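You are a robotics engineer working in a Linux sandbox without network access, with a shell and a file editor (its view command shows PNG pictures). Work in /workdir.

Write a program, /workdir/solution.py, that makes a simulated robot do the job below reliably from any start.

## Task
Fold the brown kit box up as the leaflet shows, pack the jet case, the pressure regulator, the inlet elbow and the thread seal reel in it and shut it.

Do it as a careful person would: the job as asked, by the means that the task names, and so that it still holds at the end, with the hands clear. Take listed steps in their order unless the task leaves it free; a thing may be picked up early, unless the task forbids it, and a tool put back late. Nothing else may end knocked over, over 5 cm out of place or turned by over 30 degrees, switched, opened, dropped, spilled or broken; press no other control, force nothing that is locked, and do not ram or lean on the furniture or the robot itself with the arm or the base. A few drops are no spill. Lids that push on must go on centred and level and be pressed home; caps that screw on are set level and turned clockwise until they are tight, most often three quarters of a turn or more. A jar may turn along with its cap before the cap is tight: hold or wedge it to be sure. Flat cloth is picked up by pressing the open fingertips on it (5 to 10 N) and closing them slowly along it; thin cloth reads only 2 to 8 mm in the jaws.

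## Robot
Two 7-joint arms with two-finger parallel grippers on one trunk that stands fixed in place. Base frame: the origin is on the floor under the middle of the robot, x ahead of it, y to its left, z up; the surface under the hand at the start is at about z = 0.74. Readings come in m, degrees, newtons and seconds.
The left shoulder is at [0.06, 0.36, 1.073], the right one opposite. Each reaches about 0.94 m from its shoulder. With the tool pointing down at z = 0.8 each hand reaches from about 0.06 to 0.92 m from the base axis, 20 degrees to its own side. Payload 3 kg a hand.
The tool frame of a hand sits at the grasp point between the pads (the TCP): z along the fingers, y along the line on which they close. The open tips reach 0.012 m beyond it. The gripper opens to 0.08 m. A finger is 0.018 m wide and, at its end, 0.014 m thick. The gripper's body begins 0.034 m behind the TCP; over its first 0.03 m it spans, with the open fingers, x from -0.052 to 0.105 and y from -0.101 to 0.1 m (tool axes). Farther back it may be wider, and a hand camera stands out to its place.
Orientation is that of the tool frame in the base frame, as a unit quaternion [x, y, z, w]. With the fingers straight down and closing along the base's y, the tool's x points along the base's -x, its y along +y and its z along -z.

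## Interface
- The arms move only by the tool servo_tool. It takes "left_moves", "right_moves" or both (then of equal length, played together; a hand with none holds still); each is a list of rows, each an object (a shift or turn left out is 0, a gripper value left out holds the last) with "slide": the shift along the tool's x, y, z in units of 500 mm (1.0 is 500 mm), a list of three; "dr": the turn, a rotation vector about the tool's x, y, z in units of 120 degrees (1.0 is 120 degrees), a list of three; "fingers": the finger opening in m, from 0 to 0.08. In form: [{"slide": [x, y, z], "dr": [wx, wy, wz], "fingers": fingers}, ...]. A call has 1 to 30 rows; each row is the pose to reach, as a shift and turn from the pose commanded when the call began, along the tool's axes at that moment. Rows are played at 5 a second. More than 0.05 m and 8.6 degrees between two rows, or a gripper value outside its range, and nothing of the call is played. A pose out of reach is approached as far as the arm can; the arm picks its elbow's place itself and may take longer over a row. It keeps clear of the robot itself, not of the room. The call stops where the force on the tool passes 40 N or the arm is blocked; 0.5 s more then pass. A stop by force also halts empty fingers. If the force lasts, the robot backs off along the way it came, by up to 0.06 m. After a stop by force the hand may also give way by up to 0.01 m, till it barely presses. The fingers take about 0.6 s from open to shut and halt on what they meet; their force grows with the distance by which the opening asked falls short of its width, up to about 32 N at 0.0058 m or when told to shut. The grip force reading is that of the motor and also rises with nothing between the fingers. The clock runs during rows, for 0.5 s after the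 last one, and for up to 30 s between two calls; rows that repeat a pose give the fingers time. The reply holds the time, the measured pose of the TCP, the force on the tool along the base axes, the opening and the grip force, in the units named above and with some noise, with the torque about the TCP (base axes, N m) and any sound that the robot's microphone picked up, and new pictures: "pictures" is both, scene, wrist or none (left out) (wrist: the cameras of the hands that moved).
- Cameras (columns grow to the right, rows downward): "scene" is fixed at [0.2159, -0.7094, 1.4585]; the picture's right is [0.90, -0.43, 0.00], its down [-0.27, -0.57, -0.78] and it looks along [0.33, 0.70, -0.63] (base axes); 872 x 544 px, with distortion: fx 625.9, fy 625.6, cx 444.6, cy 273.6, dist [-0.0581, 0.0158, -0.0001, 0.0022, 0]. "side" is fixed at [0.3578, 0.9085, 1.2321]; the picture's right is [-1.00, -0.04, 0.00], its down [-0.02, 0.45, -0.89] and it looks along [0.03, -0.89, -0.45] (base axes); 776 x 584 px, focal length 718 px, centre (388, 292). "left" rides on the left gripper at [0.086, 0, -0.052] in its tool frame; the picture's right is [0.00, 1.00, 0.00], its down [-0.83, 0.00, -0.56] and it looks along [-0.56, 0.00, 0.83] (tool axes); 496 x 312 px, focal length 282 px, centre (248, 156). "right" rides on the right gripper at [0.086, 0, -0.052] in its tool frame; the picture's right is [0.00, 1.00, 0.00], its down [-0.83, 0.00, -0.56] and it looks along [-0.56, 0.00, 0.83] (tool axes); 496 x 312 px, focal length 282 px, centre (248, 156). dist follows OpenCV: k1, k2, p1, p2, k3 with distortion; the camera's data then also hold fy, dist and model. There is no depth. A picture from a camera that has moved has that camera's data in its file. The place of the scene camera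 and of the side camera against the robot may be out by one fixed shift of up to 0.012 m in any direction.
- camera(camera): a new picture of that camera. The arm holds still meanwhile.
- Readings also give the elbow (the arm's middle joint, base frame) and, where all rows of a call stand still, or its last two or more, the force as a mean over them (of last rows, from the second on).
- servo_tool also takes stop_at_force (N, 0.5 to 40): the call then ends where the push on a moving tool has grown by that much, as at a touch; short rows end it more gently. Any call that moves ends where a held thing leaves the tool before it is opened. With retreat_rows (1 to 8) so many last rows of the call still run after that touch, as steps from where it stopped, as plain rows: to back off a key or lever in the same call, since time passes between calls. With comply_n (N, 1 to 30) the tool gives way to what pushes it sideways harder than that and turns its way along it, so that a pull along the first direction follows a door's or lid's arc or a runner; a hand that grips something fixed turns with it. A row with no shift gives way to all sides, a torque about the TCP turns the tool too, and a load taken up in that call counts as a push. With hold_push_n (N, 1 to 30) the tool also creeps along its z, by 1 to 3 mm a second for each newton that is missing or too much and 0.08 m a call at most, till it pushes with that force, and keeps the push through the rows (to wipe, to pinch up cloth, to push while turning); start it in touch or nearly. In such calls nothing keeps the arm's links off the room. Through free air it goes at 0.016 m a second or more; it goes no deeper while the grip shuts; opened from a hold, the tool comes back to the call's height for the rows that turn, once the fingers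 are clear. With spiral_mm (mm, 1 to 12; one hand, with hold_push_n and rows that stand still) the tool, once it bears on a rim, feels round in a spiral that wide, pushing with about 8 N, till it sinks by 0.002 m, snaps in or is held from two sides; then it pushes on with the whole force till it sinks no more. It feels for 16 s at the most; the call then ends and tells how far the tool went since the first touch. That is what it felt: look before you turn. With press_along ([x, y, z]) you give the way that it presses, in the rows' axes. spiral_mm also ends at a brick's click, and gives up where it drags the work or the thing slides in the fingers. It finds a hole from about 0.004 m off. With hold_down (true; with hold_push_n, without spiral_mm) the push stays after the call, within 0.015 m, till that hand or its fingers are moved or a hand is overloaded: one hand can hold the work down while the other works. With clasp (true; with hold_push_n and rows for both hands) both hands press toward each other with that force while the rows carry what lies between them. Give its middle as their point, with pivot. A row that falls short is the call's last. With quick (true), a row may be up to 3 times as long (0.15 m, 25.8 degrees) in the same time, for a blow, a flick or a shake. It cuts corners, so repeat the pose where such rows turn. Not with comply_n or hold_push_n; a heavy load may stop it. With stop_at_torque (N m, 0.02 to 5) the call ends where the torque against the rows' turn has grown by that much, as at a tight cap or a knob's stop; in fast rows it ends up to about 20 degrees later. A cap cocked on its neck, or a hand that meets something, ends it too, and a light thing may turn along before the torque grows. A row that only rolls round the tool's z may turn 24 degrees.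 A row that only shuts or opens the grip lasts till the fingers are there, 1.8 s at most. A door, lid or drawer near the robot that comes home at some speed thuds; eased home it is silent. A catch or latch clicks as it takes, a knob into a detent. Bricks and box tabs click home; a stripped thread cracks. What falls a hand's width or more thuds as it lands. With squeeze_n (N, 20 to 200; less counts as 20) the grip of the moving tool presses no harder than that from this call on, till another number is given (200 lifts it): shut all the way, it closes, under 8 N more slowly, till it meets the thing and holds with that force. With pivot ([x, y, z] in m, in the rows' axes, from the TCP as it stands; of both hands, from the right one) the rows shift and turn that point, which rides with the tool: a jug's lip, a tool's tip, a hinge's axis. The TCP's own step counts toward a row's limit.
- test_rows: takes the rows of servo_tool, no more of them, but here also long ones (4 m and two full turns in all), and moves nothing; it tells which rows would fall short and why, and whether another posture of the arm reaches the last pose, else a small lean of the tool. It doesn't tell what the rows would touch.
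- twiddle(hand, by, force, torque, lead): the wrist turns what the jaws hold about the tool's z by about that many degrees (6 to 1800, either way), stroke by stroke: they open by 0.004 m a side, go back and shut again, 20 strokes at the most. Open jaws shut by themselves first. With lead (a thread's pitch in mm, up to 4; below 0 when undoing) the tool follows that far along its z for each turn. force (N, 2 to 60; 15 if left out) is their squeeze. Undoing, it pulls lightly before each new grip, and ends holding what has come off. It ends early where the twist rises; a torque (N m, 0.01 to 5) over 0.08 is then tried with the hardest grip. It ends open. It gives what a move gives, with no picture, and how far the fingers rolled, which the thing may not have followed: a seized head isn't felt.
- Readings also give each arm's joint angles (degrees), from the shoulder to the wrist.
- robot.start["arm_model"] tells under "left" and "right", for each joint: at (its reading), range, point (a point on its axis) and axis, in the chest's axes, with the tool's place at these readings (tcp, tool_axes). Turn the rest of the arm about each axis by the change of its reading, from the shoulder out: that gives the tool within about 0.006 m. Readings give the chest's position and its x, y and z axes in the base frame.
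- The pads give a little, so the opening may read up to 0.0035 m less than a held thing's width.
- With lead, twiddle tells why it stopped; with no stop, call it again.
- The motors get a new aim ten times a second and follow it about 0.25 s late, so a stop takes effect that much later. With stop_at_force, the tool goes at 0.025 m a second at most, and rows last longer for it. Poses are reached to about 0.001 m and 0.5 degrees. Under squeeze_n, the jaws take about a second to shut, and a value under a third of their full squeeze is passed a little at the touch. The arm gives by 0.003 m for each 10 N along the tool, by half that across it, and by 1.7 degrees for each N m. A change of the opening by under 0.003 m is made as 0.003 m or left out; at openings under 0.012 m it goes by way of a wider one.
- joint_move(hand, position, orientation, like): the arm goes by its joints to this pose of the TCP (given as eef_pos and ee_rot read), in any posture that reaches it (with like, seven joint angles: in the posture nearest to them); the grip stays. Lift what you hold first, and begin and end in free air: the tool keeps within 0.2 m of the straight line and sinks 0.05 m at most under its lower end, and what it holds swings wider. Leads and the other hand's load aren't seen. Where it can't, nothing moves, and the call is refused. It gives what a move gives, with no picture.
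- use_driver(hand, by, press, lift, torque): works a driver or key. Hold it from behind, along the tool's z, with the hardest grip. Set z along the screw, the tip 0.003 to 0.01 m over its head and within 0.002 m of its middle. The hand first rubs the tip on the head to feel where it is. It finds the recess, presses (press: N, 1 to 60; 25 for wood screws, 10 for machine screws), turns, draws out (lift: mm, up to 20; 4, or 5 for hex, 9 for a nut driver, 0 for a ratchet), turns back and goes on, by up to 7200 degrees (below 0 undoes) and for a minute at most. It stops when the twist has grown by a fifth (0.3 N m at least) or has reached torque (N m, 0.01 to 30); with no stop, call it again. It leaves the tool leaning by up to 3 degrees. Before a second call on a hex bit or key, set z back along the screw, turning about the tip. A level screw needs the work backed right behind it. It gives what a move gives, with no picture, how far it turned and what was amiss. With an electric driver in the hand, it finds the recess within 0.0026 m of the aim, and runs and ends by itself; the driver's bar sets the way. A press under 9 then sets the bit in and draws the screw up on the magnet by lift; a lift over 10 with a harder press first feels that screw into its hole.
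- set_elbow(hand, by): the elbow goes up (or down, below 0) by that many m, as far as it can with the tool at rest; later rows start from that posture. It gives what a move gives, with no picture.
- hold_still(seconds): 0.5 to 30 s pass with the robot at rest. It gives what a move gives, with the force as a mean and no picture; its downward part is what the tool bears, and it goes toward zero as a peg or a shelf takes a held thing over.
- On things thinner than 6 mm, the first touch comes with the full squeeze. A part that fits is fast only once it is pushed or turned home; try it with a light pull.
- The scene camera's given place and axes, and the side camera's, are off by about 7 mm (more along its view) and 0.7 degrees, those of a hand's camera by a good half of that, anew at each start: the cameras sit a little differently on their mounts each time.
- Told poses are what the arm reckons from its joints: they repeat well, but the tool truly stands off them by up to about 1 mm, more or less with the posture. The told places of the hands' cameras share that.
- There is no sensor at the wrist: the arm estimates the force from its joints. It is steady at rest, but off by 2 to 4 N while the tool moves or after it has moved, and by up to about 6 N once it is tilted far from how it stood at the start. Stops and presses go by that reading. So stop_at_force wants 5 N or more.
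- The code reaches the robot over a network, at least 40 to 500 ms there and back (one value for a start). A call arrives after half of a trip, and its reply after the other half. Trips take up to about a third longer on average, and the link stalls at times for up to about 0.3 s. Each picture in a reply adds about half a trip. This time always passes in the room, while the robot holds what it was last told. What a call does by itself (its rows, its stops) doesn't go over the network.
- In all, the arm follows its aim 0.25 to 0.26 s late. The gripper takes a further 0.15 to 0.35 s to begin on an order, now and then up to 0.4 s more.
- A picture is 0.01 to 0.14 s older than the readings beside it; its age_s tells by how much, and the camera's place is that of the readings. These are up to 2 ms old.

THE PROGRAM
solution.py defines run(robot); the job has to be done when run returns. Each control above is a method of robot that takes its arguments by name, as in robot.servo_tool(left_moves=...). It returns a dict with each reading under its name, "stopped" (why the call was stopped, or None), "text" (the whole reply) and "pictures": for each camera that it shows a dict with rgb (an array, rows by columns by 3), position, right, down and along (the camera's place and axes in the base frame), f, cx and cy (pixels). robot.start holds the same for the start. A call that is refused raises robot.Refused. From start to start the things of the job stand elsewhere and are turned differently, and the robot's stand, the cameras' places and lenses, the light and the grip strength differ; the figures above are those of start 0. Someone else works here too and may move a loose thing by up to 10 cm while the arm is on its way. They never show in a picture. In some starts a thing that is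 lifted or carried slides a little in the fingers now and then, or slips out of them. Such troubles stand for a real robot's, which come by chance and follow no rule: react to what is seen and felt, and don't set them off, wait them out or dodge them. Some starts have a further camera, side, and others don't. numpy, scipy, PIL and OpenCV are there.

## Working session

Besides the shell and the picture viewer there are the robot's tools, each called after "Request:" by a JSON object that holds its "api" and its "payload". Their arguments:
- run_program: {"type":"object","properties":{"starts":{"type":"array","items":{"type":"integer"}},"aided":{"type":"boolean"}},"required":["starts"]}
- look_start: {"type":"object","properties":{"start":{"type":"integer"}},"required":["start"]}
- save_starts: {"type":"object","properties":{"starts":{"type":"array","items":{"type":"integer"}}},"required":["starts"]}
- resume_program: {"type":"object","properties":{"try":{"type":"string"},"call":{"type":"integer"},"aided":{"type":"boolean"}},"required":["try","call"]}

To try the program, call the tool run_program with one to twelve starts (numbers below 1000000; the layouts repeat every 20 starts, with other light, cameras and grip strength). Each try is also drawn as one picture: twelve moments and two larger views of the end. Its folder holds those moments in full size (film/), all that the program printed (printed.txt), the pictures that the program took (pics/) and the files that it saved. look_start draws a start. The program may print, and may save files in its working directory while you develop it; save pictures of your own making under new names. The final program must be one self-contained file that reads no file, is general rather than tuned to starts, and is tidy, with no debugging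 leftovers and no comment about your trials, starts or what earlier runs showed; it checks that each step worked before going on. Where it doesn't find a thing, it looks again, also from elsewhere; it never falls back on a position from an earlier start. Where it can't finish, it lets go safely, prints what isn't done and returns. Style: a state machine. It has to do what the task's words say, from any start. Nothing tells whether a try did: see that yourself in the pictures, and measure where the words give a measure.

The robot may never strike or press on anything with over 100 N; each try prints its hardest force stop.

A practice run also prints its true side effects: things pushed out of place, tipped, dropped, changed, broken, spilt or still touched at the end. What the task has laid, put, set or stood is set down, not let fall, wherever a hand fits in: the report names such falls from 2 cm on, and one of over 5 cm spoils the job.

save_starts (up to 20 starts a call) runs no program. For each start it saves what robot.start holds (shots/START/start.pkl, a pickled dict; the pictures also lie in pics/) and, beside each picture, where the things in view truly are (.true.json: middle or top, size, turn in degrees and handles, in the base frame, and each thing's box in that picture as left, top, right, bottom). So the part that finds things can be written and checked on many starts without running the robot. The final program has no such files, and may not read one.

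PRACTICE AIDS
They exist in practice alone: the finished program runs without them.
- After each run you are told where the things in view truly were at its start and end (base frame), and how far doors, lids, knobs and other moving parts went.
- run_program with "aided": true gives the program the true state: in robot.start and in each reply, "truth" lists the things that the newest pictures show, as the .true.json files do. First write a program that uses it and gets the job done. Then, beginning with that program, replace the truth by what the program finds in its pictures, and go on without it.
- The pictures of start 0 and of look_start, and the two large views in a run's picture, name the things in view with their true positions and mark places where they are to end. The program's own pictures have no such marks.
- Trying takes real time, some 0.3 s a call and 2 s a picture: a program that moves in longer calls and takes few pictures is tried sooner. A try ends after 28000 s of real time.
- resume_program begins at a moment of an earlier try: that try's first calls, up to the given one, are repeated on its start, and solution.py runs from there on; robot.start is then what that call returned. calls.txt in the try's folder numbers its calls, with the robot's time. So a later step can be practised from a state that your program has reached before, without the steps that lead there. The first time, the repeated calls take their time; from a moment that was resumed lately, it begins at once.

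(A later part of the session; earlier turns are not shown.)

```bash
cd /workdir && sed -n 360,680p p6_job.py
```

```text
        else:
            raise Trouble('the blank cannot be found')
        self.site = Site(views, self.box)
        self.search_parts(PARTS, views)
        return 'calibrate'

    def calibrate(self):
        """Measure how the cameras sit on the hands, from views of the flat blank with the wrists turned."""
        views = []
        for yaw, x, height in ((-90, 0, 0.2), (-90, 0, 0.08), (0, -0.08, 0.2), (60, -0.04, 0.13)):
            self.travel({hand: Pose(self.box.world((x, y, height + TIP)), rot(Z, yaw * SIDE[hand]) @ DOWN, OPEN)
                         for hand, y in ((self.front, -0.14), (self.back, 0.26))})
            views += [self.look(hand) for hand in HANDS]
        box, agreeing = fit_box(views, self.box, POSE, (0.02, 0.012, 0.006, 0.003, 0.002), HANDS)
        if agreeing < 200 or max(share_of_table([view], box) for view in views) > 0.06:
            self.mounts.update({hand: np.zeros(6) for hand in HANDS})
            raise Trouble('the blank has moved')
        self.box = box
        return 'clear'

    def clear(self):
        """Set aside the parts that lie where the box is to be folded."""
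        zone = self.work_zone()
        in_the_way = [name for name, (place, _) in self.parts.items() if ROOM.read(zone, place) < 0.042]
        if not in_the_way:
            return 'near_side'
        name = max(in_the_way, key=lambda key: abs(self.parts[key][0][1]))
        hand = 'left' if self.free_spot(name, zone)[1] > 0 else 'right'
        self.rest(*[other for other in HANDS if other != hand])
        self.pick(hand, name)
        spot, grip = self.free_spot(name, zone), self.arms.aim[hand]
        place, turn = self.parts[name]
        swing = DOWN @ grip.axes.T
        goal = Pose(vec(*spot, grip.place[2]) + swing @ vec(*(grip.place[:2] - place), 0), DOWN)
        self.carry(hand, name, grip.shifted(Z * 0.032, 0.016), goal.shifted(Z * 0.032, 0.03))
        self.set_down(hand, name, goal)
        self.parts[name] = (spot, turn + np.degrees(np.arctan2(swing[1, 0], swing[0, 0])))
        return 'clear'

    def near_side(self):
        self.fold_side(-1)
        return 'shift'

    def shift(self):
        """Slide the blank by its upright side to where both hands can work all round it."""
        self.inspect()
        goal = self.site.work_place(self.box.flip)
        if all(abs(self.box.state[key] - goal.state[key]) < 1.5 * POSE[key] for key in POSE):
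            return 'far_side'
        hand, handle = self.back, (-SIDE_X - 0.001, 0.025, 0.025)
        self.rest(self.front)
        self.travel({hand: self.at(handle, upright(Y), opening=0.05, step=0.02)})
        self.pinch_card(hand)
        self.box = self.box.but({key: goal.state[key] for key in POSE})
        self.arms.move(hand, self.at(handle, upright(Y), step=0.01))
        self.arms.grip(hand, 0.04)
        return 'shift'

    def far_side(self):
        self.fold_side(1)
        return 'ears'

    def ears(self):
        names = [('ear', s, e) for e in (-1, 1) for s in (1, -1)]
        self.inspect(*[angles(name, -48, 95) for name in names])
        left = [name for name in names if self.box.state[name] < 60]
        if left:
            self.hold_down(self.back, (0, 0.265, CARD), FROM_BACK)
            for _, s, e in left:
                self.fold_ear(s, e)
            return 'ears'
        return 'front_wall'

    def front_wall(self):
        """Raise the front wall by the inner wall's edge, pushing so that it creases at the wall top."""
        hand, viewpoint = self.front, (0, -0.2, 0.17)
        finger = self.finger(vec(0, -BASE_Y, 0), -Y, -X)
        self.inspect(STRIP)
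        self.hold_down(self.back, (0, 0.122, CARD), FROM_BACK)
        for _ in range(4):
            self.check(hand, viewpoint, STRIP)
            if self.box.state['front'] > 18 and self.box.state['top'] + self.box.state['inner'] > 28:
                return 'roll_over'
            _, y, z = self.box.spot('inner', 0, FRONT_EDGE)
            self.catch_edge(hand, finger, -y - BASE_Y, z, 8)
            way = arc(0.1, 0, 40) + [on_strip(*p) for p in (
                (25, 45, 0.051), (35, 70, 0.05), (47, 86, 0.049), (58, 88, 0.048))]
            self.arms.move(hand, *[finger(*p) for p in way if p[1] > z - 0.013 or p[0] < 0])
            self.arms.wait(0.5)
            self.arms.move(hand, finger(0.03, 0.09, 0.015), finger(0.08, 0.105, 0.03))
            self.box = self.box.but({'front': 30.0, 'top': 45.0})
        raise Trouble('the front wall does not come up')

    def roll_over(self):
        """One finger stands the front wall up, the other rolls the inner wall over the ears; then the tabs go home."""
        hand, viewpoint = self.front, (0, -0.2, 0.17)

        def astride(y, z, tilt, gap, opening=None, step=0.008):
            return self.at((0, y, z), rot(X, tilt) @ DOWN, (0, -gap / 2, TIP), gap if opening is None else opening, step)

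        if self.back not in self.holding:
            return 'front_wall'
        height = np.clip(self.box.spot('inner', 0, -0.165)[2] - 0.046, 0.022, 0.028)
        self.travel({hand: astride(-0.21, height, 40, 0.06, step=0.03)})
        self.arms.move(hand, *[astride(*p) for p in (
            (-0.15, height, 40, 0.06), (-0.081, 0.028, 40, 0.06), (-0.081, 0.03, 25, 0.052), (-0.081, 0.03, 15, 0.044),
            (-0.081, 0.024, 0, 0.034), (-0.081, 0.018, 0, 0.024), (-0.081, 0.014, 0, 0.024))])
        self.arms.clicks = 0
        for y, z, tilt, gap in ((-0.080, 0.014, 0, 0.012), (-0.081, 0.015, -5, 0.008), (-0.083, 0.016, -10, 0.008),
                                (-0.083, 0.011, -10, 0.008)):
            self.arms.move(hand, astride(y, z, tilt, gap, 0.0))
            self.arms.wait(0.5)
        self.arms.grip(hand, 0.03)
        self.arms.rise(hand, 0.06)
        self.arms.move(hand, *[self.at((0, -0.075, z), DOWN, opening=0.0, step=step)
                               for z, step in ((0.07, FAST), (0.07, FAST), (0.057, 0.004), (0.044, 0.001), (0.06, 0.008))])
        self.box = self.box.but({'front': 89.0, 'top': 88.0, 'inner': 91.0})
        self.check(hand, viewpoint, STRIP)
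        if self.box.state['front'] < 80:
            raise Trouble('the tabs are not home')
        self.box = self.box.but({'front': 89.0, 'top': 88.0, 'inner': 91.0})
        return 'back_wall'

    def back_wall(self):
        """Raise the back wall, with the flap as a handle, and let it down again."""
        hand, x = self.back, 0.05
        viewpoint = (0, 0.33, 0.13)
        self.inspect(angles('flap', 0, 70))
        self.hold_down(self.front, (-0.01, 0.155, CARD), FROM_FRONT, press=0.009)
        self.check(hand, viewpoint)
        finger = self.finger(vec(x, FLAP_Y, 0), Y, -X, 0.06)
        self.raise_edge(hand, 'flap', finger, FLAP, viewpoint)
        self.stand_up(hand, 'flap', finger, FLAP)
        self.arms.move(hand, finger(0.001, 0.02), self.on_flap(0, 0, x, 0.03))
        self.pinch_card(hand)
        self.travel({self.front: self.at((0, -0.12, 0.12), ON_WALL)})
        self.hold_tray()
        self.arms.move(hand, *[self.on_flap(slope, 5 if slope < 45 else 10, x, stretch=0.002)
                               for slope in (10, 20, 30, 40, 50, 60, 70, 80, 88)])
        self.arms.wait(1.0)
        self.arms.move(hand, *[self.on_flap(slope, tilt, x, stretch=0.001)
                               for slope, tilt in ((75, 5), (60, -5), (45, -15), (32, -25))])
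        self.arms.grip(hand, 0.05)
        self.arms.move(hand, self.on_flap(32, -25, x, out=0.09))
        self.box = self.box.but({'back': 30.0, 'flap': 30.0})
        self.check_strip()
        if self.box.state['back'] < 18:
            raise Trouble('the back wall is not creased')
        return 'wings'

    def check_strip(self):
        self.check(self.back, (0, 0.31, 0.24), angles('back', 0, 60), angles('lid', -10, 40), angles('flap', 0, 90))

    def wings(self):
        hand = self.front
        if hand not in self.holding:
            self.inspect(angles('base', 0, 40), angles('back', 0, 50))
        if self.box.state['back'] > 4:
            self.hold_tray()
        flat = {'back': 0.0, 'lid': 0.0}
        way = [self.box.but({key: self.box.state[key] * share for key in flat}).spot('flap', 0, 0.308)
               for share in np.linspace(1, 0, 6)]
        self.hold_down(self.back, (0, 0.308, CARD), FROM_BACK, [p + Z * 0.006 for p in way], 0.009)
        self.box = self.box.but({**flat, 'flap': 0.0})
        if hand in self.holding:
            self.arms.move(hand, *[self.at(p, ON_WALL, (HALF, 0, TIP), step=0.012) for p in self.wall_top_way(0, 34)])
            self.box = self.box.but({'base': 25.0})
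        self.check(hand, (0, -0.08, 0.24), angles('base', 0, 40))
        for s in (1, -1):
            name, viewpoint = ('wing', s), (0.04 * s, 0.09, 0.16)
            finger = self.finger(vec(s * WING_X, 0.208, 0), s * X, -Y)
            self.check(hand, viewpoint, angles(name, 0, 100))
            if self.box.state[name] < 85:
                self.raise_edge(hand, name, finger, WING, viewpoint)
                self.stand_up(hand, name, finger, WING)
                self.fold_over(hand, finger, WING, 0.007)
                self.box = self.box.but({name: 96.0})
                self.check(hand, viewpoint, angles(name, 30, 110))
            if self.box.state[name] < 85:
                raise Trouble('a wing does not stay in')
        return 'flap'

    def flap(self):
        """Crease the flap only so far that it will still press on the front wall from inside."""
        hand = self.back
        if hand not in self.holding:
            self.inspect(angles('base', 0, 40), angles('back', 0, 50))
        self.hold_tray()
        if hand in self.holding:
            self.arms.move(hand, *[self.at(on_lid(slope, slope, LID + 0.032, 0.012), FROM_BACK, (-HALF, 0, TIP), step=0.015)
                                   for slope in (0, 10, 20, 30, 38)])
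            self.box = self.box.but({'back': 26.0, 'flap': 25.0})
        self.check_strip()
        slope = self.box.state['back'] + 0.75 * self.box.state['lid']
        tilt = self.box.state['back'] + self.box.state['lid'] + self.box.state['flap'] - 90
        self.travel({hand: self.on_flap(slope, tilt, 0, 0.06, out=0.08)})
        self.arms.move(hand, self.on_flap(slope, tilt, 0))
        self.pinch_card(hand)
        self.arms.move(hand, *[self.on_flap(30, angle, 0, stretch=0.001) for angle in np.linspace(tilt + 10, 45, 8)])
        self.arms.wait(1.0)
        self.arms.move(hand, *[self.on_flap(30, angle, 0) for angle in (30, 15, 0)])
        self.arms.grip(hand, 0.05)
        self.arms.move(hand, self.on_flap(30, 0, 0, out=0.09))
        self.box = self.box.but({'flap': 55.0})
        self.check_strip()
        if self.box.state['flap'] < 42:
            raise Trouble('the flap does not stay in')
        return 'pack'

    def pack(self):
        left = [name for name in PARTS if name not in self.packed]
        if not left:
            return 'shut'
        name, kind = left[0], PARTS[left[0]]
        self.inspect()
        hand = 'left' if self.parts[name][0][1] > self.box.state['y'] else 'right'
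        self.rest(*[other for other in HANDS if other != hand])
        self.pick(hand, name)
        grip, place = self.arms.aim[hand], self.parts[name][0]
        goal = self.at((*kind.slot, CARD + PART_TIP), upright(self.own_end(hand)) if kind.across else DOWN)
        goal = goal.shifted(goal.axes @ grip.axes.T @ vec(*(grip.place[:2] - place), 0))
        over = 0.075 if hand == self.front else self.box.height() + 0.02
        gate = Pose(self.box.world((0, 0.38 if hand == self.back else -0.16, PART_TIP + TIP)), goal.axes)
        self.carry(hand, name, grip.shifted(Z * 0.032, 0.016), gate.shifted(Z * 0.032, 0.03),
                   gate.shifted(Z * over, 0.03), gate.shifted(Z * over), goal.shifted(Z * over, 0.03), goal.shifted(Z * over))
        self.set_down(hand, name, goal)
        self.parts[name] = (self.box.world((*kind.slot, 0))[:2], 0)
        self.packed.append(name)
        return 'pack'

    def shut(self):
        """The back hand swings the lid over; the front hand steadies the tray and tucks the flap in."""
        front, back = self.front, self.back

        def behind(slope, wall, along, lean, step=0.015):
            return self.at(on_lid(slope, wall, along, -0.001), rot(X, -lean) @ upright(Y), (-HALF, 0, TIP), 0.07, step)

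        def tuck(y, z, lean=15, step=0.01):
            return self.at((0, y, z), rot(X, lean) @ upright(-Y), (-HALF, 0, TIP), OPEN, step)

        self.inspect(angles('back', 0, 60))
        self.hold_tray()
        self.travel({back: behind(19, 19, 0.22, 45, 0.03)})
        self.arms.move(back, behind(19, 19, 0.14, 45, 0.02), *[behind(slope, slope, along, 45) for slope, along in (
            (35, 0.135), (50, 0.13), (65, 0.125), (80, 0.115), (88, 0.09), (92, 0.075))],
            *[behind(slope, 90, 0.07, lean) for slope, lean in ((102, 45), (110, 45), (120, 45), (134, 40))])
        self.arms.rise(front, 0.014)
        self.holding.clear()
        self.arms.move(front, tuck(-0.125, 0.08, 30, 0.03), tuck(-0.125, 0.08))
        self.arms.move(back, *[behind(slope, 90, 0.07, lean, 0.006) for slope, lean in ((140, 40), (150, 38), (157, 38))])
        self.arms.move(front, *[tuck(*p) for p in ((-0.10, 0.075), (-0.091, 0.073), (-0.087, 0.068), (-0.082, 0.064),
                                                   (-0.076, 0.0615), (-0.069, 0.061), (-0.063, 0.061))])
        self.arms.play({back: [behind(slope, 90, 0.07, 38, 0.003) for slope in (163, 167)],
                        front: [tuck(-0.065, 0.061), tuck(-0.069, 0.061)]})
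        self.arms.move(front, tuck(-0.1, 0.075), tuck(-0.2, 0.12, step=FAST))
        self.arms.move(back, behind(172, 90, 0.07, 25, 0.004), behind(178, 90, 0.07, 15, 0.004))
        self.arms.move(back, self.arms.aim[back].shifted(Z * 0.02, 0.004))
        self.box = self.box.but({'back': 89.0, 'lid': 90.0, 'flap': 88.0, ('wing', 1): 92.0, ('wing', -1): 92.0})
        return 'verify'

    def verify(self):
        self.inspect(angles('lid', 40, 100))
        if self.box.state['back'] + self.box.state['lid'] < 172:
            raise Trouble('the lid does not stay shut')
        self.rest(*HANDS)
        return None

    def let_go(self):
        """Open whatever the fingers hold and draw both hands up and away."""
        for hand in HANDS:
            self.arms.grip(hand, min(OPEN, self.arms.width(hand) + 0.015))
        self.rest(*HANDS)

    def relocate(self):
        """Find the box again, wherever it has got to."""
        views = self.overview()
        yaw = self.box.state['yaw']
        self.box = search_box(views, [self.box.but({'yaw': yaw + turn}) for turn in range(-45, 46, 3)])
        self.track(views, *self.scans)

    def run(self, state='survey'):
        setbacks = dict.fromkeys(STEPS, 0)
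        troubled = False
        while state:
            try:
                if troubled:
                    self.let_go()
                    if self.box:
                        self.relocate()
                    troubled = False
                state = getattr(self, state)()
            except (Trouble, self.arms.robot.Refused) as trouble:
                print(f'{STEPS[state]}: {trouble}')
                setbacks[state] += 1
                troubled = True
                if setbacks[state] > 4:
                    return self.give_up(state)
        print('The box is folded, packed and shut.')

    def give_up(self, state):
        try:
            self.let_go()
        except (Trouble, self.arms.robot.Refused) as trouble:
            print(f'letting go: {trouble}')
        print('Not done:', ', '.join(list(STEPS.values())[list(STEPS).index(state):]))


STEPS = {'survey': 'finding the things', 'calibrate': 'measuring the blank', 'clear': 'making room',
         'near_side': 'the near side', 'shift': 'placing the blank', 'far_side': 'the far side', 'ears': 'the ears',
         'front_wall': 'the front wall', 'roll_over': 'locking the front wall',
         'back_wall': 'the back wall', 'wings': 'the wings', 'flap': 'the flap',
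         'pack': 'packing', 'shut': 'shutting the lid', 'verify': 'checking the lid'}


def run(robot):
    Job(robot).run()
```

```bash
cd /workdir && cat p3_vision.py p4_site.py
```

```text
# ---------------------------------------------------------------- pictures

CAMERA_PLACE = vec(0.086, 0, -0.052)                            # a hand camera in its tool frame
CAMERA_AXES = np.array([(0, 1, 0), (-0.83, 0, -0.56), (-0.56, 0, 0.83)]).T
MOUNT_ERROR = [0.003, 0.003, 0.006, 0.006, 0.006, 0.006]       # m and rad, in the camera's axes


class View:
    """One picture of a hand camera.  mounts holds the measured error of each camera's mount."""

    def __init__(self, picture, hand, mounts, opening):
        self.hand, self.mounts = hand, mounts
        self.told_place = np.array(picture['position'], float)
        self.told_axes = np.column_stack([picture[k] for k in ('right', 'down', 'along')])
        self.focal = vec(picture['f'], picture.get('fy', picture['f']))
        self.middle = vec(picture['cx'], picture['cy']) - 0.5
        self.dist = picture.get('dist')
        self.rgb = cv2.GaussianBlur(np.asarray(picture['rgb'], np.float32), (0, 0), 0.6)
        self.shape = self.rgb.shape[:2]
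        red, green, blue = np.moveaxis(self.rgb + 1, 2, 0)
        self.warmth = np.log(red / green)
        self.yellow = np.log(green / blue)
        self.table = (self.warmth < -0.33) & (self.yellow > -0.03)
        self.card = (self.warmth > 0.04) & (self.warmth < 0.62) & (self.yellow > 0.1) & (self.yellow < 0.8)
        self.contrast = red - 0.8 * green
        self.clear = self.past_fingers(opening)

    def past_fingers(self, opening):
        """Mask of the pixels that the hand's own fingers leave free."""
        mask = np.ones(self.shape, np.uint8)
        for s in (1, -1):
            corners = np.array([(x, s * (opening / 2 + y), z) for z, wide, thick in ((0.016, 0.012, 0.018), (-0.025, 0.017, 0.035))
                                for x in (-wide, wide) for y in (-0.005, thick)])
            local = (corners - CAMERA_PLACE) @ CAMERA_AXES
            cv2.fillConvexPoly(mask, cv2.convexHull(np.int32(local[:, :2] / local[:, 2:] * self.focal + self.middle)), 0)
        return mask.astype(bool)

    def camera(self, mount=None):
        mount = self.mounts[self.hand] if mount is None else mount
        return self.told_place + self.told_axes @ mount[:3], self.told_axes @ cv2.Rodrigues(mount[3:])[0]

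    def project(self, points, mount=None):
        """Pixels of base-frame points, and how far in front of the camera they are."""
        place, axes = self.camera(mount)
        local = (points - place) @ axes
        flat = local[..., :2] / np.maximum(local[..., 2:], 0.005)
        if self.dist is not None:
            k1, k2, p1, p2, k3 = self.dist
            x, y = np.moveaxis(flat, -1, 0)
            r2 = np.minimum(x * x + y * y, 2.0)
            k = 1 + r2 * (k1 + r2 * (k2 + r2 * k3))
            flat = np.stack([x * k + 2 * p1 * x * y + p2 * (r2 + 2 * x * x),
                             y * k + 2 * p2 * x * y + p1 * (r2 + 2 * y * y)], -1)
        return flat * self.focal + self.middle, local[..., 2]

    def silhouette(self, box):
        """Mask of the pixels that the box would cover."""
        place, axes = self.camera()
        mask = np.zeros(self.shape, np.uint8)
        for slab in box.slabs().values():
            faces = [clip_behind(face, place + 0.02 * axes[:, 2], axes[:, 2]) for face in slab]
            corners = np.vstack(faces)
            if len(corners) >= 3:
                hull = cv2.convexHull(np.int32(self.project(corners)[0] * 16))
                cv2.fillConvexPoly(mask, hull, 1, shift=4)
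        return mask


def clip_behind(polygon, point, normal):
    """The part of a polygon that lies in front of a plane."""
    ahead = (polygon - point) @ normal
    if ahead.min() >= 0:
        return polygon
    kept = []
    for a, b, da, db in zip(polygon, np.roll(polygon, -1, axis=0), ahead, np.roll(ahead, -1)):
        if da >= 0:
            kept.append(a)
        if da * db < 0:
            kept.append(a + (b - a) * da / (da - db))
    return np.array(kept).reshape(-1, 3)


def sample(image, pixels, outside=0.0):
    pixels = np.float32(pixels)
    return cv2.remap(np.float32(image), pixels[..., 0], pixels[..., 1], cv2.INTER_LINEAR, borderValue=outside)


def match_outline(view, box, reach, unknown=()):
    """Pair points of the model's outline with card-to-table edges up to reach metres away.

    Returns, for each panel: flat points, edge pixels, edge normals, metres per pixel."""
    mask = view.silhouette(box)
    matches = {}
    for name, (axes, shift) in box.frames().items():
        rim = RIMS[name]
        flat = np.stack([np.concatenate([rim, np.full(rim.shape[:2] + (1,), z)], -1) for z in (0, CARD)], 1)
        pixels, depth = view.project(flat @ axes.T + shift)
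        along = pixels[:, 0, 1] - pixels[:, 0, 0]
        normal = along[:, ::-1] * (1, -1) / (np.linalg.norm(along, axis=1, keepdims=True) + 1e-9)
        rows = np.tile(np.arange(len(rim)), 2)
        normal = np.vstack([normal, -normal])
        face = np.argmax(np.einsum('nfk,nk->nf', pixels[rows, :, 0], normal), axis=1)
        flat, pixels, depth = flat[rows, face, 0], pixels[rows, face, 0], depth[rows, face, 0]
        probe = sample(mask, pixels[:, None] + normal[:, None] * vec(-3.5, -1.5, 2, 4)[:, None], 0.5)
        keep = (probe[:, :2].min(1) > 0.6) & (probe[:, 2:].max(1) < 0.4) & (depth > 0.04)
        if not keep.any() or hangs_on(name, unknown):
            continue
        flat, pixels, normal, scale = flat[keep], pixels[keep], normal[keep], depth[keep] / view.focal[0]
        span = int(reach / scale.min()) + 6
        steps = np.arange(-span, span + 1)
        line = pixels[:, None] + normal[:, None] * steps[:, None]
        contrast, card, table = (sample(image, line) for image in (view.contrast, view.card, view.table))
        before, after = contrast[:, 4:-5], contrast[:, 5:-4]
        edge = ((before > 0) & (after <= 0) & (np.maximum(card[:, :-9], card[:, 2:-7]) > 0.5)
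                & (np.minimum(table[:, 7:-2], table[:, 9:]) > 0.5))
        offset = steps[4:-5] + before / np.maximum(before - after, 1e-6)
        distance = np.where(edge, np.abs(offset), np.inf)
        best = np.argmin(distance, axis=1)
        rows = np.arange(len(best))
        found = distance[rows, best] <= reach / scale + 1
        if found.any():
            seen = pixels + normal * offset[rows, best][:, None]
            matches[name] = (flat[found], seen[found], normal[found], scale[found])
    return matches


def fit_box(views, box, slack, reaches=(0.012, 0.006, 0.003, 0.002), calibrate=(), unknown=()):
    """Adjust the entries of box.state named in slack (name: expected error) to the pictures.

    The mounts of the hands in calibrate are adjusted along with them; panels that hang on an unknown
    crease are left out.  Returns the box and the number of edge points that agree."""
    names = list(slack)
    mounts = views[0].mounts
    spread = np.concatenate([list(slack.values())] + [MOUNT_ERROR for _ in calibrate])
    prior = np.concatenate([[box.state[n] for n in names]] + [np.zeros(6) for _ in calibrate])
    values = np.concatenate([prior[:len(names)]] + [mounts[hand] for hand in calibrate])

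    def unpack(v):
        own = dict(zip(calibrate, v[len(names):].reshape(-1, 6)))
        return box.but(dict(zip(names, v))), own

    def misfit(v):
        model, own = unpack(v)
        frames = model.frames()
        parts = [np.zeros(0)]
        for view, found in zip(views, matches):
            if found:
                points = np.vstack([m[0] @ frames[n][0].T + frames[n][1] for n, m in found.items()])
                seen, normal, scale = (np.concatenate([m[k] for m in found.values()]) for k in (1, 2, 3))
                gap = np.sum((view.project(points, own.get(view.hand))[0] - seen) * normal, axis=1)
                parts.append(gap * scale / np.hypot(0.0005, 0.6 * scale))
        return np.concatenate(parts)

    for reach in reaches:
        matches = [match_outline(view, unpack(values)[0], reach, unknown) for view in views]
        for _ in range(3):
            gaps = misfit(values)
            slopes = np.column_stack([(misfit(values + step) - gaps) / 0.01 for step in np.diag(spread * 0.01)])
            weights = 0.2 / (1 + (gaps / max(1.5, reach / 0.002)) ** 2) ** 2
            normal = slopes.T @ (slopes * weights[:, None]) + np.eye(len(values))
            pull = slopes.T @ (weights * gaps) + (values - prior) / spread
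            values = values - spread * np.linalg.solve(normal, pull)
        mounts.update(unpack(values)[1])
    return unpack(values)[0], int(np.sum(np.abs(misfit(values)) < 2))


def angles(name, low, high):
    return [{name: float(angle)} for angle in range(low, high + 1, 3)]


def likeliest(views, box, candidates):
    """The change of crease angles that explains the pictures best; of equally good ones, the smallest."""
    shapes = [box.but(changes) for changes in candidates]
    costs = vec(*[sum(abs(angle - box.state[name]) for name, angle in changes.items()) / 2 for changes in candidates])
    for view in views:
        for k, shape in enumerate(shapes):
            covered = view.silhouette(shape) > 0
            costs[k] += np.count_nonzero(np.where(covered, view.table, view.card) & view.clear)
    return shapes[np.argmin(costs)]


def share_of_table(views, box):
    """The share of the model's silhouette in which the pictures show bare table."""
    masks = [(cv2.erode(view.silhouette(box), np.ones((5, 5))) > 0) & view.clear for view in views]
    return sum(view.table[mask].sum() for view, mask in zip(views, masks)) / max(1, sum(m.sum() for m in masks))


# ---------------------------------------------------------------- the table, the leaflet and the parts

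class Grid:
    """A level raster: rows along the base's x, columns along its y."""

    def __init__(self, low, high, cell):
        self.low, self.cell = vec(*low), cell
        self.points = np.stack(np.meshgrid(*[np.arange(a, b, cell) for a, b in zip(low, high)], indexing='ij'), -1)
        self.shape = self.points.shape[:2]

    def pixels(self, view, height):
        points = np.concatenate([self.points, np.full(self.shape + (1,), TABLE + height)], -1)
        return view.project(points)[0]

    def index(self, points):
        """(column, row) of points, as OpenCV counts."""
        return ((np.asarray(points)[..., :2] - self.low) / self.cell)[..., ::-1]

    def paint(self, polygons):
        mask = np.zeros(self.shape, np.uint8)
        for polygon in polygons:
            cv2.fillPoly(mask, [np.int32(self.index(polygon) * 16)], 1, shift=4)
        return mask

    def distance_to(self, mask):
        return cv2.distanceTransform(np.uint8(mask == 0), cv2.DIST_L2, 5) * self.cell

    def read(self, image, points):
        index = self.index(points)
        return sample(image, index if index.ndim == 3 else index.reshape(1, -1, 2)).reshape(index.shape[:-1])


ROOM = Grid((0.0, -0.95), (1.05, 0.95), 0.004)


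def footprint(box):
    return [face for slab in box.slabs().values() for face in slab]


def rectangle(x0, x1, y0, y1):
    return np.array([(x0, y0, 0), (x1, y0, 0), (x1, y1, 0), (x0, y1, 0)], float)


def best_match(score, grid, outlines, band):
    """Slide each outline (polygons about the origin) over score; returns (merit, index, place)."""
    reach = max(np.abs(polygon[:, :2]).max() for outline in outlines for polygon in outline) + band
    half = int(reach / grid.cell) + 1
    stencil = Grid((-half * grid.cell,) * 2, ((half + 0.5) * grid.cell,) * 2, grid.cell)
    padded = cv2.copyMakeBorder(np.float32(score), half, half, half, half, cv2.BORDER_CONSTANT, value=0)
    best = (-np.inf, 0, None)
    for index, outline in enumerate(outlines):
        inside = stencil.paint(outline)
        around = (stencil.distance_to(inside) < band) & (inside == 0)
        template = np.float32(inside / inside.sum() - around / around.sum()) / 2
        _, merit, _, (column, row) = cv2.minMaxLoc(cv2.matchTemplate(padded, template, cv2.TM_CCORR))
        if merit > best[0]:
            best = (merit, index, grid.points[row, column])
    return best


def search_box(views, shapes):
    """Look for the box anywhere on the table; shapes are its possible flips and turns."""
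    score, seen = np.zeros(ROOM.shape), np.full(ROOM.shape, 1e-6)
    for view in views:
        pixels = ROOM.pixels(view, 0.3 * shapes[0].height())
        score += sample(view.clear * np.where(view.card, 1.0, np.where(view.table, -1.0, -0.4)), pixels)
        seen += sample(view.clear, pixels)
    shapes = [shape.but({'x': 0, 'y': 0}) for shape in shapes]
    merit, index, (x, y) = best_match(score / seen, ROOM, [footprint(shape) for shape in shapes], 0.03)
    if merit < 0.45:
        raise Trouble('the box is not to be seen')
    return shapes[index].but({'x': x, 'y': y})


class Site:
    """Where the table top and the leaflet's stand are."""

    def __init__(self, views, box):
        green = np.uint8(np.any([sample(view.table & view.clear, ROOM.pixels(view, 0)) > 0.5 for view in views], 0))
        green = cv2.morphologyEx(green, cv2.MORPH_OPEN, np.ones((3, 3)))
        _, labels, stats, _ = cv2.connectedComponentsWithStats(green)
        large = np.isin(labels, 1 + np.flatnonzero(stats[1:, cv2.CC_STAT_AREA] > 0.25 * stats[1:, cv2.CC_STAT_AREA].max()))
        top = cv2.fillConvexPoly(np.zeros(ROOM.shape, np.uint8), cv2.convexHull(cv2.findNonZero(np.uint8(large))), 1)
        self.to_edge = ROOM.distance_to(top == 0)
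        seen = np.any([sample(view.clear, ROOM.pixels(view, 0)) > 0.5 for view in views], 0)
        taken = (self.to_edge > 0.012) & seen & (green == 0) & (ROOM.distance_to(ROOM.paint(footprint(box))) > 0.008)
        core = cv2.morphologyEx(np.uint8(taken), cv2.MORPH_OPEN, np.ones((19, 19)))
        self.to_stand = ROOM.distance_to(taken & (ROOM.distance_to(core) < 0.04))

    def work_place(self, flip):
        """The pose in which both hands can work all round the box."""
        shape = Box(0, -0.05 * flip, 0, flip)
        rim = np.vstack([np.linspace((x, -0.2, 0), (x, 0.33, 0), 40) for x in (-0.15, 0.15)])
        best = None
        for x in np.arange(0.38, 0.66, 0.004):
            points = shape.but({'x': x}).world(rim)
            cost = (abs(x - 0.54) + 30 * max(0, 0.065 - ROOM.read(self.to_stand, points).min())
                    + 6 * max(0, 0.015 - ROOM.read(self.to_edge - ROOM.distance_to(self.to_edge > 0), points).min()))
            if best is None or cost < best[0]:
                best = (cost, x)
        return shape.but({'x': best[1]})


def disc(radius):
    return np.array([(radius * cos(a), radius * sin(a), 0) for a in range(0, 360, 20)])


class Kind(NamedTuple):
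    outline: list           # polygons, seen from above
    area: float
    seen_at: float          # height at which that outline shows
    period: float           # degrees after which it looks the same
    width: float            # between the fingers
    grips: list             # (point, direction in which the fingers close), in the outline's frame
    slot: tuple             # its place in the box
    across: bool            # there the fingers close along the box's x, else along its y


PARTS = {
    'jet case': Kind([rectangle(-0.03, 0.03, -0.018, 0.018)], 0.0023, 0.011, 180, 0.036,
                     [((0, 0), 90)], (-0.043, -0.026), False),
    'pressure regulator': Kind([rectangle(-0.02, 0.02, -0.02, 0.02), rectangle(-0.033, 0.033, -0.007, 0.007)],
                               0.002, 0.016, 180, 0.040, [((0, 0), 90)], (0.041, -0.026), False),
    'inlet elbow': Kind([rectangle(-0.022, 0.022, -0.022, -0.003), rectangle(-0.022, -0.003, -0.022, 0.022)],
                        0.0013, 0.012, 360, 0.042, [((0, -0.008), 0), ((-0.008, 0), 90)], (-0.040, 0.032), True),
    'thread seal reel': Kind([disc(0.025)], 0.0022, 0.010, 1, 0.050,
                             [((0, 0), angle) for angle in range(0, 180, 15)], (0.040, 0.032), True)}


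def foreign(view, box):
    """Mask of the pixels that show neither the table nor the box's card."""
    own = cv2.dilate(view.silhouette(box), np.ones((7, 7))) > 0
    card = view.card & own
    if card.sum() > 200:
        warmth, yellow = np.median(view.warmth[card]), np.median(view.yellow[card])
        card = own & (np.abs(view.warmth - warmth) < 0.09) & (np.abs(view.yellow - yellow) < 0.22)
    dim = view.rgb.max(2) < 0.3 * np.median(view.rgb.max(2))
    return (view.warmth > -0.25) & ~card & ~(dim & own) & view.clear


def name_by_colour(warmth, yellow):
    if np.mean((warmth > 0.5) & (yellow < 0.2 * warmth)) > 0.1:
        return 'pressure regulator'
    if np.mean((yellow > 0.55) & (yellow > 2 * warmth)) > 0.3:
        return 'thread seal reel'
    if np.mean((warmth > 0.33) & (yellow < 1.3 * warmth)) > 0.12:
        return 'jet case'
    if np.mean(yellow > 0.15) > 0.4:
        return 'inlet elbow'
    return None


def match_part(kind, points):
    """How well a kind's outline covers a blob's points, and its place and turn then."""
    patch = Grid((-0.06, -0.06), (0.06, 0.06), 0.001)
    outside = patch.distance_to(patch.paint(kind.outline))
    centre = patch.points[outside == 0].mean(0)
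    best = (np.inf, None, None)
    for turn in np.arange(0.0, kind.period, 2):
        axes = rot(Z, turn)[:2, :2]
        place = points.mean(0) - axes @ centre
        stray = np.sqrt(np.mean(patch.read(outside, np.clip((points - place) @ axes, -0.058, 0.058)) ** 2))
        if stray < best[0]:
            best = (stray, place, turn)
    return best


def find_parts(view, box, site, grid):
    """name: (misfit, place, turn) of each part that a picture shows within grid."""
    height = 0.011
    pixels = grid.pixels(view, height)
    clear = sample(view.clear, pixels) > 0.99
    on_table = (ROOM.read(site.to_edge, grid.points) > 0.008) & (ROOM.read(site.to_stand, grid.points) > 0.008)
    odd = np.uint8((sample(foreign(view, box), pixels) > 0.5) & on_table)
    odd = cv2.morphologyEx(odd, cv2.MORPH_OPEN, np.ones((2 * round(0.0028 / grid.cell) + 1,) * 2))
    warmth, yellow = sample(view.warmth, pixels), sample(view.yellow, pixels)
    camera = view.camera()[0]
    found = {}
    for contour in cv2.findContours(odd, cv2.RETR_EXTERNAL, cv2.CHAIN_APPROX_NONE)[0]:
        blob = cv2.fillPoly(np.zeros_like(odd), [contour], 1)
        whole = clear[cv2.dilate(blob, np.ones((3, 3))) > 0].all()
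        blob = blob > 0
        name = name_by_colour(warmth[blob], yellow[blob])
        if name and whole and 0.5 < blob.sum() * grid.cell ** 2 / PARTS[name].area < 2.0:
            misfit, place, turn = match_part(PARTS[name], grid.points[blob])
            place = place + (camera[:2] - place) * (PARTS[name].seen_at - height) / (camera[2] - TABLE - height)
            if misfit < found.get(name, (0.006,))[0]:
                found[name] = (misfit, place, turn)
    return found
```

```bash
cd /workdir && cat build.py dev.py lg.sh ed.py mock.py; ls runs
```

```text
import sys,glob
# build.py [final] [stop=a,b] [resume=RUN:CALL] [from=state] [max=N] [keep=1]
A=dict((a.split('=')+[''])[:2] for a in sys.argv[1:])
src='\n\n'.join(open(f).read().rstrip('\n')+'\n' for f in('p1_base.py','p2_model.py','p3_vision.py','p4_site.py','p5_arms.py','p6_job.py'))
if 'final' not in A:
    R=None
    if 'resume' in A:
        r,n=A['resume'].split(':'); f=glob.glob(f'runs/{r}*/state_{n}_*.b64') or glob.glob(f'runs/{r}*/state_*_{n}.b64'); f=sorted(f,key=lambda x:int(x.split('state_')[1].split('_')[0]))[0]; print(f); R=open(f).read()
    src+=f"\nSTOP_AT={A.get('stop','').split(',')!r}\nMAX_TROUBLE={int(A.get('max',2))}\nKEEP={int(A.get('keep',1))}\nPEEK={A.get('peek','')!r}\nFROM={A.get('from')!r}\nRESUME={R!r}\n"+open('dev.py').read()
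    if 'extra' in A: src+=open(A['extra']).read()
open('solution.py','w').write(src); compile(src,'solution.py','exec')


# ================= development harness
import pickle, base64, zlib, traceback, time
np.set_printoptions(precision=1, suppress=True, linewidth=200)
_LOG = open('log.txt', 'w')
class _Stop(BaseException): pass
class _Proxy:
    def __init__(s, robot, n): s._r = robot; s.n = n; s.start = robot.start; s.Refused = robot.Refused; s.T = {}; s.seen = {}; s.clock = robot.start['clock']; s.last = robot.start
    def __getattr__(s, name):
        f = getattr(s._r, name)
        def call(**k):
            try: r = f(**k)
            except s.Refused as e:
                s.n += 1; log('REFUSED', name, e); raise
            s.n += 1; s.clock = r.get('clock', s.clock); s.last = r
            if name == 'camera': s.T.update({t['name'].replace('brown kit box ', ''): dict(t, n=s.n) for t in r.get('truth', [])})
            extra = [l for l in r['text'].split('\n') if l and not l.startswith(('left_', 'right_', 'left joints', 'right joints', 'chest', 'clock', 'stops'))]
            if name in ('servo_tool', 'joint_move', 'set_elbow'):
                for h in HANDS:
                    if h + '_moves' in k or k.get('hand') == h:
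                        p = vec(*r[h + '_eef_pos']); b = _J.box
                        F = vec(*r[h + '_force'])
                        _LOG.write(f"      #{s.n} t{s.clock:.0f} {name[2] if name[2]=='t' else name[0]} {h[0]} {(b.local(p) if b else p)*1000} F{F@b.axes() if b else F} w{r[h+'_gripper_width']*1000:.1f} q{[round(a) for a in r[h+'_joint angles']]}".replace(', ', ' ') + s.changes(r) + '\n')
            if extra and name != 'camera': log('  txt', str(extra)[:260])
            if name == 'camera' and k['camera'] != 'scene' and (PEEK == '1' or _ST[-1] in PEEK.split(',')): s.camera(camera='scene')
            return r
        return call
    def changes(s, r):
        out = ''
        for t in r.get('truth', []):
            n = t['name'].replace('brown kit box ', ''); v = t.get('now')
            if v is not None and abs(v - s.seen.get(n, 0)) > 2: s.seen[n] = v; out += ' ' + ''.join(w[0] for w in n.split()).upper() + f'={v:.0f}'
            if n == 'brown kit box':
                v = vec(*t['centre'], t['yaw'] / 1000 * 1.5)
                if np.abs(v - s.seen.get(n, 0)).max() > 0.0025: s.seen[n] = v; out += f" B{t['centre']}{t['yaw']}"
        return out
def log(*a):
    _LOG.write(f'#{_P.n} t{_P.clock:.0f} ' + ' '.join(map(str, a)) + '\n'); _LOG.flush()
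def _tname(k, flip):
    if isinstance(k, str): return {'front': 'front wall', 'top': 'wall top', 'inner': 'inner wall', 'back': 'back wall', 'lid': 'lid', 'flap': 'lid flap'}.get(k)
    side = 'right' if k[1] * flip > 0 else 'left'
    return side + {'side': ' side', 'wing': ' lid wing'}.get(k[0], (' front ear' if k[-1] < 0 else ' back ear'))
def _short(k): return k if isinstance(k, str) else k[0][0].upper() + ''.join('nf'[v > 0] if i == 0 else 'FB'[v > 0] for i, v in enumerate(k[1:]))
def report(tag, box, since):
    T = {n: t for n, t in _P.T.items() if t['n'] >= since}; B = T.get('brown kit box'); s = box.state
    out = f"{tag} ({s['x']:.3f},{s['y']:.3f},{s['yaw']:.1f})"
    if B: out += f" err({(s['x']-B['centre'][0])*1000:.1f},{(s['y']-B['centre'][1])*1000:.1f},{wrap(s['yaw']-B['yaw'],180):.1f}) tilt{B['tilt']}"
    for k in PANELS:
        t = T.get(_tname(k, box.flip), {}).get('now')
        if abs(s[k]) > 1.5 or (t is not None and abs(t) > 1.5): out += f" {_short(k)}={s[k]:.0f}" + ('' if t is None else f'/{t:.0f}')
    log(out)
_fit = fit_box
def fit_box(views, box, slack, *a, **k):
    r = _fit(views, box, slack, *a, **k)
    if 'unknown' in k: return r
    report(f'  fit n{r[1]} sh{share_of_table(views, r[0]):.3f}', r[0], _P.n - len(views) * (2 if PEEK == '1' or _ST[-1] in PEEK.split(',') else 1) + 1)
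    pickle.dump(dict(views=[v.pic for v in views], before=(box.state, box.flip), after=r[0].state, slack=slack, mounts=_J.mounts, T=_P.T), open(f'fit_{_P.n}.pkl', 'wb')) if KEEP else 0
    return r
_vinit = View.__init__
def _vi(s, picture, hand, mounts, opening): _vinit(s, picture, hand, mounts, opening); s.pic = (picture, hand, opening)
View.__init__ = _vi
_note = Skills.note_parts
def _np(self, views, grid):
    f = _note(self, views, grid)
    log('  parts', *[f"{n.split()[-1]}({p[0]:.3f},{p[1]:.3f},{a:.0f})" + (f"err{(p-_P.T[n]['centre'][:2])*1000}{wrap(a-_P.T[n]['yaw'],PARTS[n].period):.0f}" if n in _P.T else '') for n, (m, p, a) in f.items()])
    return f
Skills.note_parts = _np
def _wrap_state(name):
    f = getattr(Job, name)
    def g(self):
        d = {k: v for k, v in self.__dict__.items() if k not in ('arms', 'box', 'site')}
        S = dict(d=d, box=self.box and (self.box.state, self.box.flip), site=self.site and self.site.__dict__, aim={h: tuple(p) for h, p in self.arms.aim.items()}, n=_P.n, state=name)
        open(f'state_{_P.n}_{name}.b64', 'wb').write(base64.b64encode(zlib.compress(pickle.dumps(S))))
        log('STATE', name); _ST.append(name)
        if name in STOP_AT: raise _Stop()
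        try: return f(self)
        except Trouble as e:
            log('TROUBLE', name, str(e)[:200], [f'{fr.name}' for fr in traceback.extract_tb(e.__traceback__)][1:5]); _P.troubles = getattr(_P, '_t', None)
            _TR.append(name)
            if len(_TR) > MAX_TROUBLE: raise _Stop()
            raise
    setattr(Job, name, g)
_TR = []; _ST = ['']
for _n in STEPS: _wrap_state(_n)
_Proxy._t = None
def run(robot):
    global _P, _J
    S = RESUME and pickle.loads(zlib.decompress(base64.b64decode(RESUME)))
    _P = _Proxy(robot, S['n'] if S else 0); _J = job = Job(_P); state = 'survey'
    if S:
        job.__dict__.update(S['d']); state = FROM or S['state']
        if S['box']: job.box = Box(0, 0, 0, S['box'][1]).but(S['box'][0])
        if S['site']: job.site = Site.__new__(Site); job.site.__dict__.update(S['site'])
        job.arms.aim = {h: Pose(*p) for h, p in S['aim'].items()}
    try: job.run(state)
    except _Stop: print('stopped by harness', _TR)
    except Exception: log(traceback.format_exc()); print(traceback.format_exc()[-600:])
    log('END')
#!/bin/bash
# lg.sh RUN_startN [from-regex] [to-regex] : log with moves;  lg.sh -s RUN : summary of all starts
if [ "$1" = -s ]; then for d in runs/$2_*; do echo "== $d: $(grep -E 'STATE' $d/log.txt | tail -1 | cut -c1-40) $(tail -1 $d/log.txt | cut -c1-30) catches:$(grep -c CATCH $d/log.txt)"; grep -E 'TROUBLE|REFUSED|Error|txt' $d/log.txt | grep -v 'heard: click' | cut -c1-${3:-210}; done
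else sed -n "/${2:-STATE}/,/${3:-END}/p" runs/$1/log.txt | cut -c1-${4:-190} | sed 's/^      //; s/  */ /g; s/\[ /[/g'; fi
def sub(f,*pairs):
    s=open(f).read()
    for a,b in zip(pairs[::2],pairs[1::2]):
        assert s.count(a)==1,(s.count(a),a)
        s=s.replace(a,b)
    open(f,'w').write(s)
def method(f,name,new):
    import re
    s=open(f).read(); m=re.search(r'^( *)def '+name+r'\(.*?(?=^\1(def |# )|^\S|\Z)' if True else '',s,re.S|re.M)
    i=m.start(); ind=m.group(1); L=s[i:].split('\n'); n=1
    while n<len(L) and (not L[n].strip() or L[n].startswith(ind+' ')): n+=1
    while not L[n-1].strip(): n-=1
    open(f,'w').write(s[:i]+new.strip('\n')+('\n' if new.strip() else '')+'\n'.join(L[n+(0 if new.strip() else 1):]))
# kinematic mock: catches python errors and row-limit violations only
import sys,os,pickle
os.chdir('/workdir'); from lay import truth
import ik
src=open('solution.py').read(); os.makedirs('tmp/mock',exist_ok=True); S=int(sys.argv[1]) if len(sys.argv)>1 else 13
T=truth(S); st=pickle.load(open(f'shots/{S}/start.pkl','rb')); os.chdir('tmp/mock'); exec(compile(src,'solution.py','exec'))
B=T['brown kit box']; fl=1 if abs(B['yaw'])<90 else -1; B0=Box(*B['centre'][:2],B['yaw'] if fl>0 else wrap(B['yaw']-180),fl)
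P={n:[vec(*T[n]['centre'][:2]),T[n]['yaw']] for n in PARTS}; COL={'jet case':(200,90,60),'pressure regulator':(170,50,60),'inlet elbow':(170,165,110),'thread seal reel':(200,170,50)}
class R:
    class Refused(Exception): pass
    def __init__(s):
        s.start=st; s.p={h:(vec(*st[h+'_eef_pos']),Rotation.from_quat(st[h+'_ee_rot']).as_matrix()) for h in HANDS}; s.w={h:0.08 for h in HANDS}; s.t=0; s.held={}; s.pics=0; s.q={h:np.array(st[h+'_joint angles']) for h in HANDS}; s.W={}
    def rep(s):
        r={'clock':s.t,'stopped':None,'text':'heard: click, click' if min(s.w.values())<0.003 and s.p[J().front if J().box else 'left'][1][2,2]>-0.99 else '','pictures':{}}
        for h in HANDS: r.update({h+'_eef_pos':s.p[h][0],h+'_ee_rot':Rotation.from_matrix(s.p[h][1]).as_quat(),h+'_gripper_width':s.w[h],h+'_force':[0,0,20],h+'_joint angles':list(s.q[h]),h+'_elbow':SHOULDER[h]})
        return r
    def joint_move(s,hand,like,**k):
        q=np.array(like,float)
        for _ in range(10): q,e,sv=ik.step(hand,q,*s.p[hand])
        s.q[hand]=q; return s.rep()
    def hold_still(s,seconds): s.t+=seconds; return s.rep()
    def servo_tool(s,**k):
        for h in HANDS:
            rows=k.get(h+'_moves')
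            if not rows: continue
            assert len(rows)<=30; p0,R0=s.p[h]
            for r in rows:
                p=p0+R0@vec(*r['slide'])*0.5; A=R0@Rotation.from_rotvec(np.radians(vec(*r['dr'])*120)).as_matrix()
                assert np.linalg.norm(p-s.p[h][0])<=0.05 and np.linalg.norm(turn_between(A,s.p[h][1]))<=8.6,(r,)
                if h in s.held: P[s.held[h]][0]=p[:2]; P[s.held[h]][1]+=(np.degrees(Rotation.from_matrix(A@s.p[h][1].T).as_rotvec()))[2]
                s.p[h]=(p,A)
                if IK:
                    s.q[h],e,sv=ik.step(h,s.q[h],p,A,2); fr=[f.name for f in traceback.extract_stack()]; stt=[n for n in fr if n in STEPS][:1]
                    w=s.W.setdefault((stt[0] if stt else '',h),dict(e=0,sv=1,j3=0,gap=1,q=None)); w['e']=max(w['e'],e); w['j3']=max(w['j3'],abs(s.q[h][2]))
                    if p[2]<0.80 and sv<w['sv']: w['sv']=sv; w['q']=s.q[h].round().astype(int)
                    if r is rows[-1]: w['gap']=min(w['gap'],min(g[0] for g in ik.gap(s.q['left'],s.q['right']) if not {'hand','flange'}&set(g[1:3])))
                if 'fingers' in r:
                    assert 0<=r['fingers']<=0.08; s.w[h]=max(r['fingers'],0.002); s.held.pop(h,0)
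                    for n in P:
                        if r['fingers']==0 and np.linalg.norm(P[n][0]-p[:2])<0.02 and p[2]<0.77: s.w[h]=PARTS[n].width; s.held[h]=n
            N=len(rows)
        s.t+=N*0.2+0.8; return s.rep()
    def camera(s,camera):
        s.pics+=1; p,A=s.p[camera]; C=A@CAMERA_AXES; C=C/np.linalg.norm(C,axis=0)
        pic=dict(position=p+A@CAMERA_PLACE,right=C[:,0],down=C[:,1],along=C[:,2],f=282,cx=248,cy=156,rgb=np.zeros((312,496,3),np.uint8))
        v=View(pic,camera,{camera:np.zeros(6)},0.08); im=pic['rgb']; im[:]=(90,90,95)
        def poly(Q,c):
            Q=clip_behind(Q,v.told_place+0.02*C[:,2],C[:,2])
            if len(Q)>2: cv2.fillPoly(im,[np.int32(v.project(Q)[0]*16)],c,shift=4)
        poly(rectangle(0.28,1.0,-0.75,0.55)+Z*TABLE,(40,110,80)); poly(rectangle(0.76,0.95,-0.2,0.2)+Z*TABLE,(200,200,200))
        im[v.silhouette(J().box if J().box and J().site else B0)>0]=(150,115,80)
        for n,(c,a) in P.items():
            for o in PARTS[n].outline: poly(o@rot(Z,a).T+vec(*c,TABLE+0.011),COL[n])
        return {'pictures':{camera:pic},'text':''}
J=lambda: _J
_ce=Skills.catch_edge
def ce_(self,hand,finger,u,z,push):
    r=_ce(self,hand,finger,u,z,push)
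    if push==8: self.box=self.box.but({'front':45.,'top':50.})
    return r
Skills.catch_edge=ce_
_re=Skills.raise_edge
def re_(self,hand,name,*a,**k):
    ck=self.check
    def c(*a,**k): self.box=self.box.but({name:34.}); ck(*a,**k)
    self.check=c; _re(self,hand,name,*a,**k); del self.check
Skills.raise_edge=re_
IK=len(sys.argv)>2
if IK: Site.work_place=lambda self,flip: Box(float(sys.argv[2]),float(sys.argv[3])*flip,0,flip)
KEEP=0; r=R(); run(r); print('time',r.t,'pics',r.pics)
for k,w in r.W.items():
    if w['q'] is not None or w['e']>0.004: print(k[0],k[1][0],'e%.0f sv%.2f j3 %.0f gap %.2f'%(w['e']*1000,w['sv'],w['j3'],w['gap']),w['q'])
if not IK: os.system("grep -v '^      #' log.txt | grep -E 'STATE|TROUBLE|Error|REFUSED' | cut -c1-200 | tr '\n' ';'")
002_start6
003_start6
004_start13
005_start13
006_start13
007_start9
008_start13
009_start13
010_start13
011_start13
012_start13
013_start13
014_start13
015_start13
016_start13
017_start13
018_start13
019_start13
020_start13
021_start13
022_start13
023_start13
024_start13
025_start13
026_start13
027_start13
028_start13
029_start13
030_start13
031_start13
032_start13
033_start13
034_start13
035_start13
036_start13
037_start13
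038_start13
039_start13
040_start13
041_start0
041_start1
041_start11
041_start15
041_start18
041_start3
041_start4
041_start8
042_start12
043_start0
043_start11
043_start13
043_start19
044_start0
044_start11
044_start13
044_start19
045_start19
045_start3
045_start7
045_start9
046_start7
047_start19
047_start3
047_start7
048_start3
049_start3
```

```bash
cd /workdir && ./lg.sh 049_start3 'STATE roll' END 260; sed -n 1,200p f4.py | head -80
```

```text
#215 t355 STATE roll_over
#216 t360 s r [0.3 -194.7 50.9] F[-1.5 -0.5 -1.6] w59.5 q[32 19 -24 148 83 47 -68] B[0.436, -0.047, 0.741]1.0 IW=3 WT=46 RBE=79 LBE=79 FW=32 LFE=81 RFE=80
#217 t366 s r [-0.4 -67.7 28.2] F[-0.3 1.6 0.3] w22.7 q[68 27 -28 142 43 19 1] IW=58 FW=90 WT=99 LFE=91 RFE=91 LS=91 RS=90
#217 t366 txt ['stopped in row 25 (right hand): the held thing left the tool; the commanded pose is now the measured one']
#218 t368 s l [0.1 122.4 17.2] F[-0.7 3. 28.8] w79.7 q[25 28 7 137 104 31 22]
#219 t368 s r [0.6 -68.4 27.2] F[-2. 5.2 3.2] w22.6 q[68 28 -28 142 44 18 0]
#220 t370 s r [0.7 -74.7 29. ] F[-3. -2.3 7.7] w10.4 q[67 27 -27 142 45 17 -1] IW=104 WT=71
#222 t372 s r [0.7 -76. 28.9] F[-2.8 0.6 3.1] w8.0 q[73 28 -33 142 38 20 6] WT=76
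#224 t374 s r [0.7 -75.6 29.6] F[-0.6 3.9 1.9] w9.3 q[79 31 -38 141 32 23 13] IW=98 WT=83
#224 t374 txt ['heard: click, click']
#226 t376 s r [0.8 -75.9 28.3] F[-5.6 1.1 13.3] w9.4 q[79 31 -38 141 32 23 13]
#228 t379 s r [1. -75.5 31.7] F[0.2 0.3 0.3] w30.1 q[77 29 -36 142 34 22 11]
#228 t379 txt ["right hand out of reach, approached as far as the arm can: row 1 (row 1: the arm can't take that pose from this posture; short by 0.0 m and 3.0 degrees)"]
#228 t379 TROUBLE roll_over right hand out of reach, approached as far as the arm can: row 1 (row 1: the arm can't take that pose from this posture; short by 0.0 m and 3.0 degrees) ['roll_over', 'grip', 'move', 'play']
#228 t379 END
DOWN=frame(-Z,-X)
def run(robot):
    b=Bot(robot); h='right'; b.setbox((0.554,-0.036),20)
    def Q(y,z,t,w,st=0.008): return b.at((0,y,z),rot(X,t)@DOWN,(0,-w/2,TIP))+(w,st)
    def s(t):
        b.wait(0.5); b.grip(h,0.0,log=True); b.see(t,('right',))
    b.go(h,Q(-0.081,0.014,0,0.024))
    b.go(h,Q(-0.080,0.014,0,0.012)[:2]+(0.0,)); s('low')
    b.go(h,Q(-0.081,0.015,-5,0.008)[:2]+(0.0,)); s('tilt')
    b.go(h,Q(-0.083,0.016,-10,0.008)[:2]+(0.0,)); s('tilt2')
    b.by(h,[0,0,-0.005]); s('down')
    b.grip(h,0.03); b.by(h,[0,0,0.07]); b.see('end',('right',))
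    b.go(h,b.at((0,-0.075,0.07),DOWN)+(0.0,)); b.go(h,b.at((0,-0.075,0.057),DOWN)+(0.0,0.004),b.at((0,-0.075,0.044),DOWN)+(0.0,0.001),log=True); b.see('press',('right',))
    b.by(h,[0,0,0.04]); b.see('end',('right',))
```

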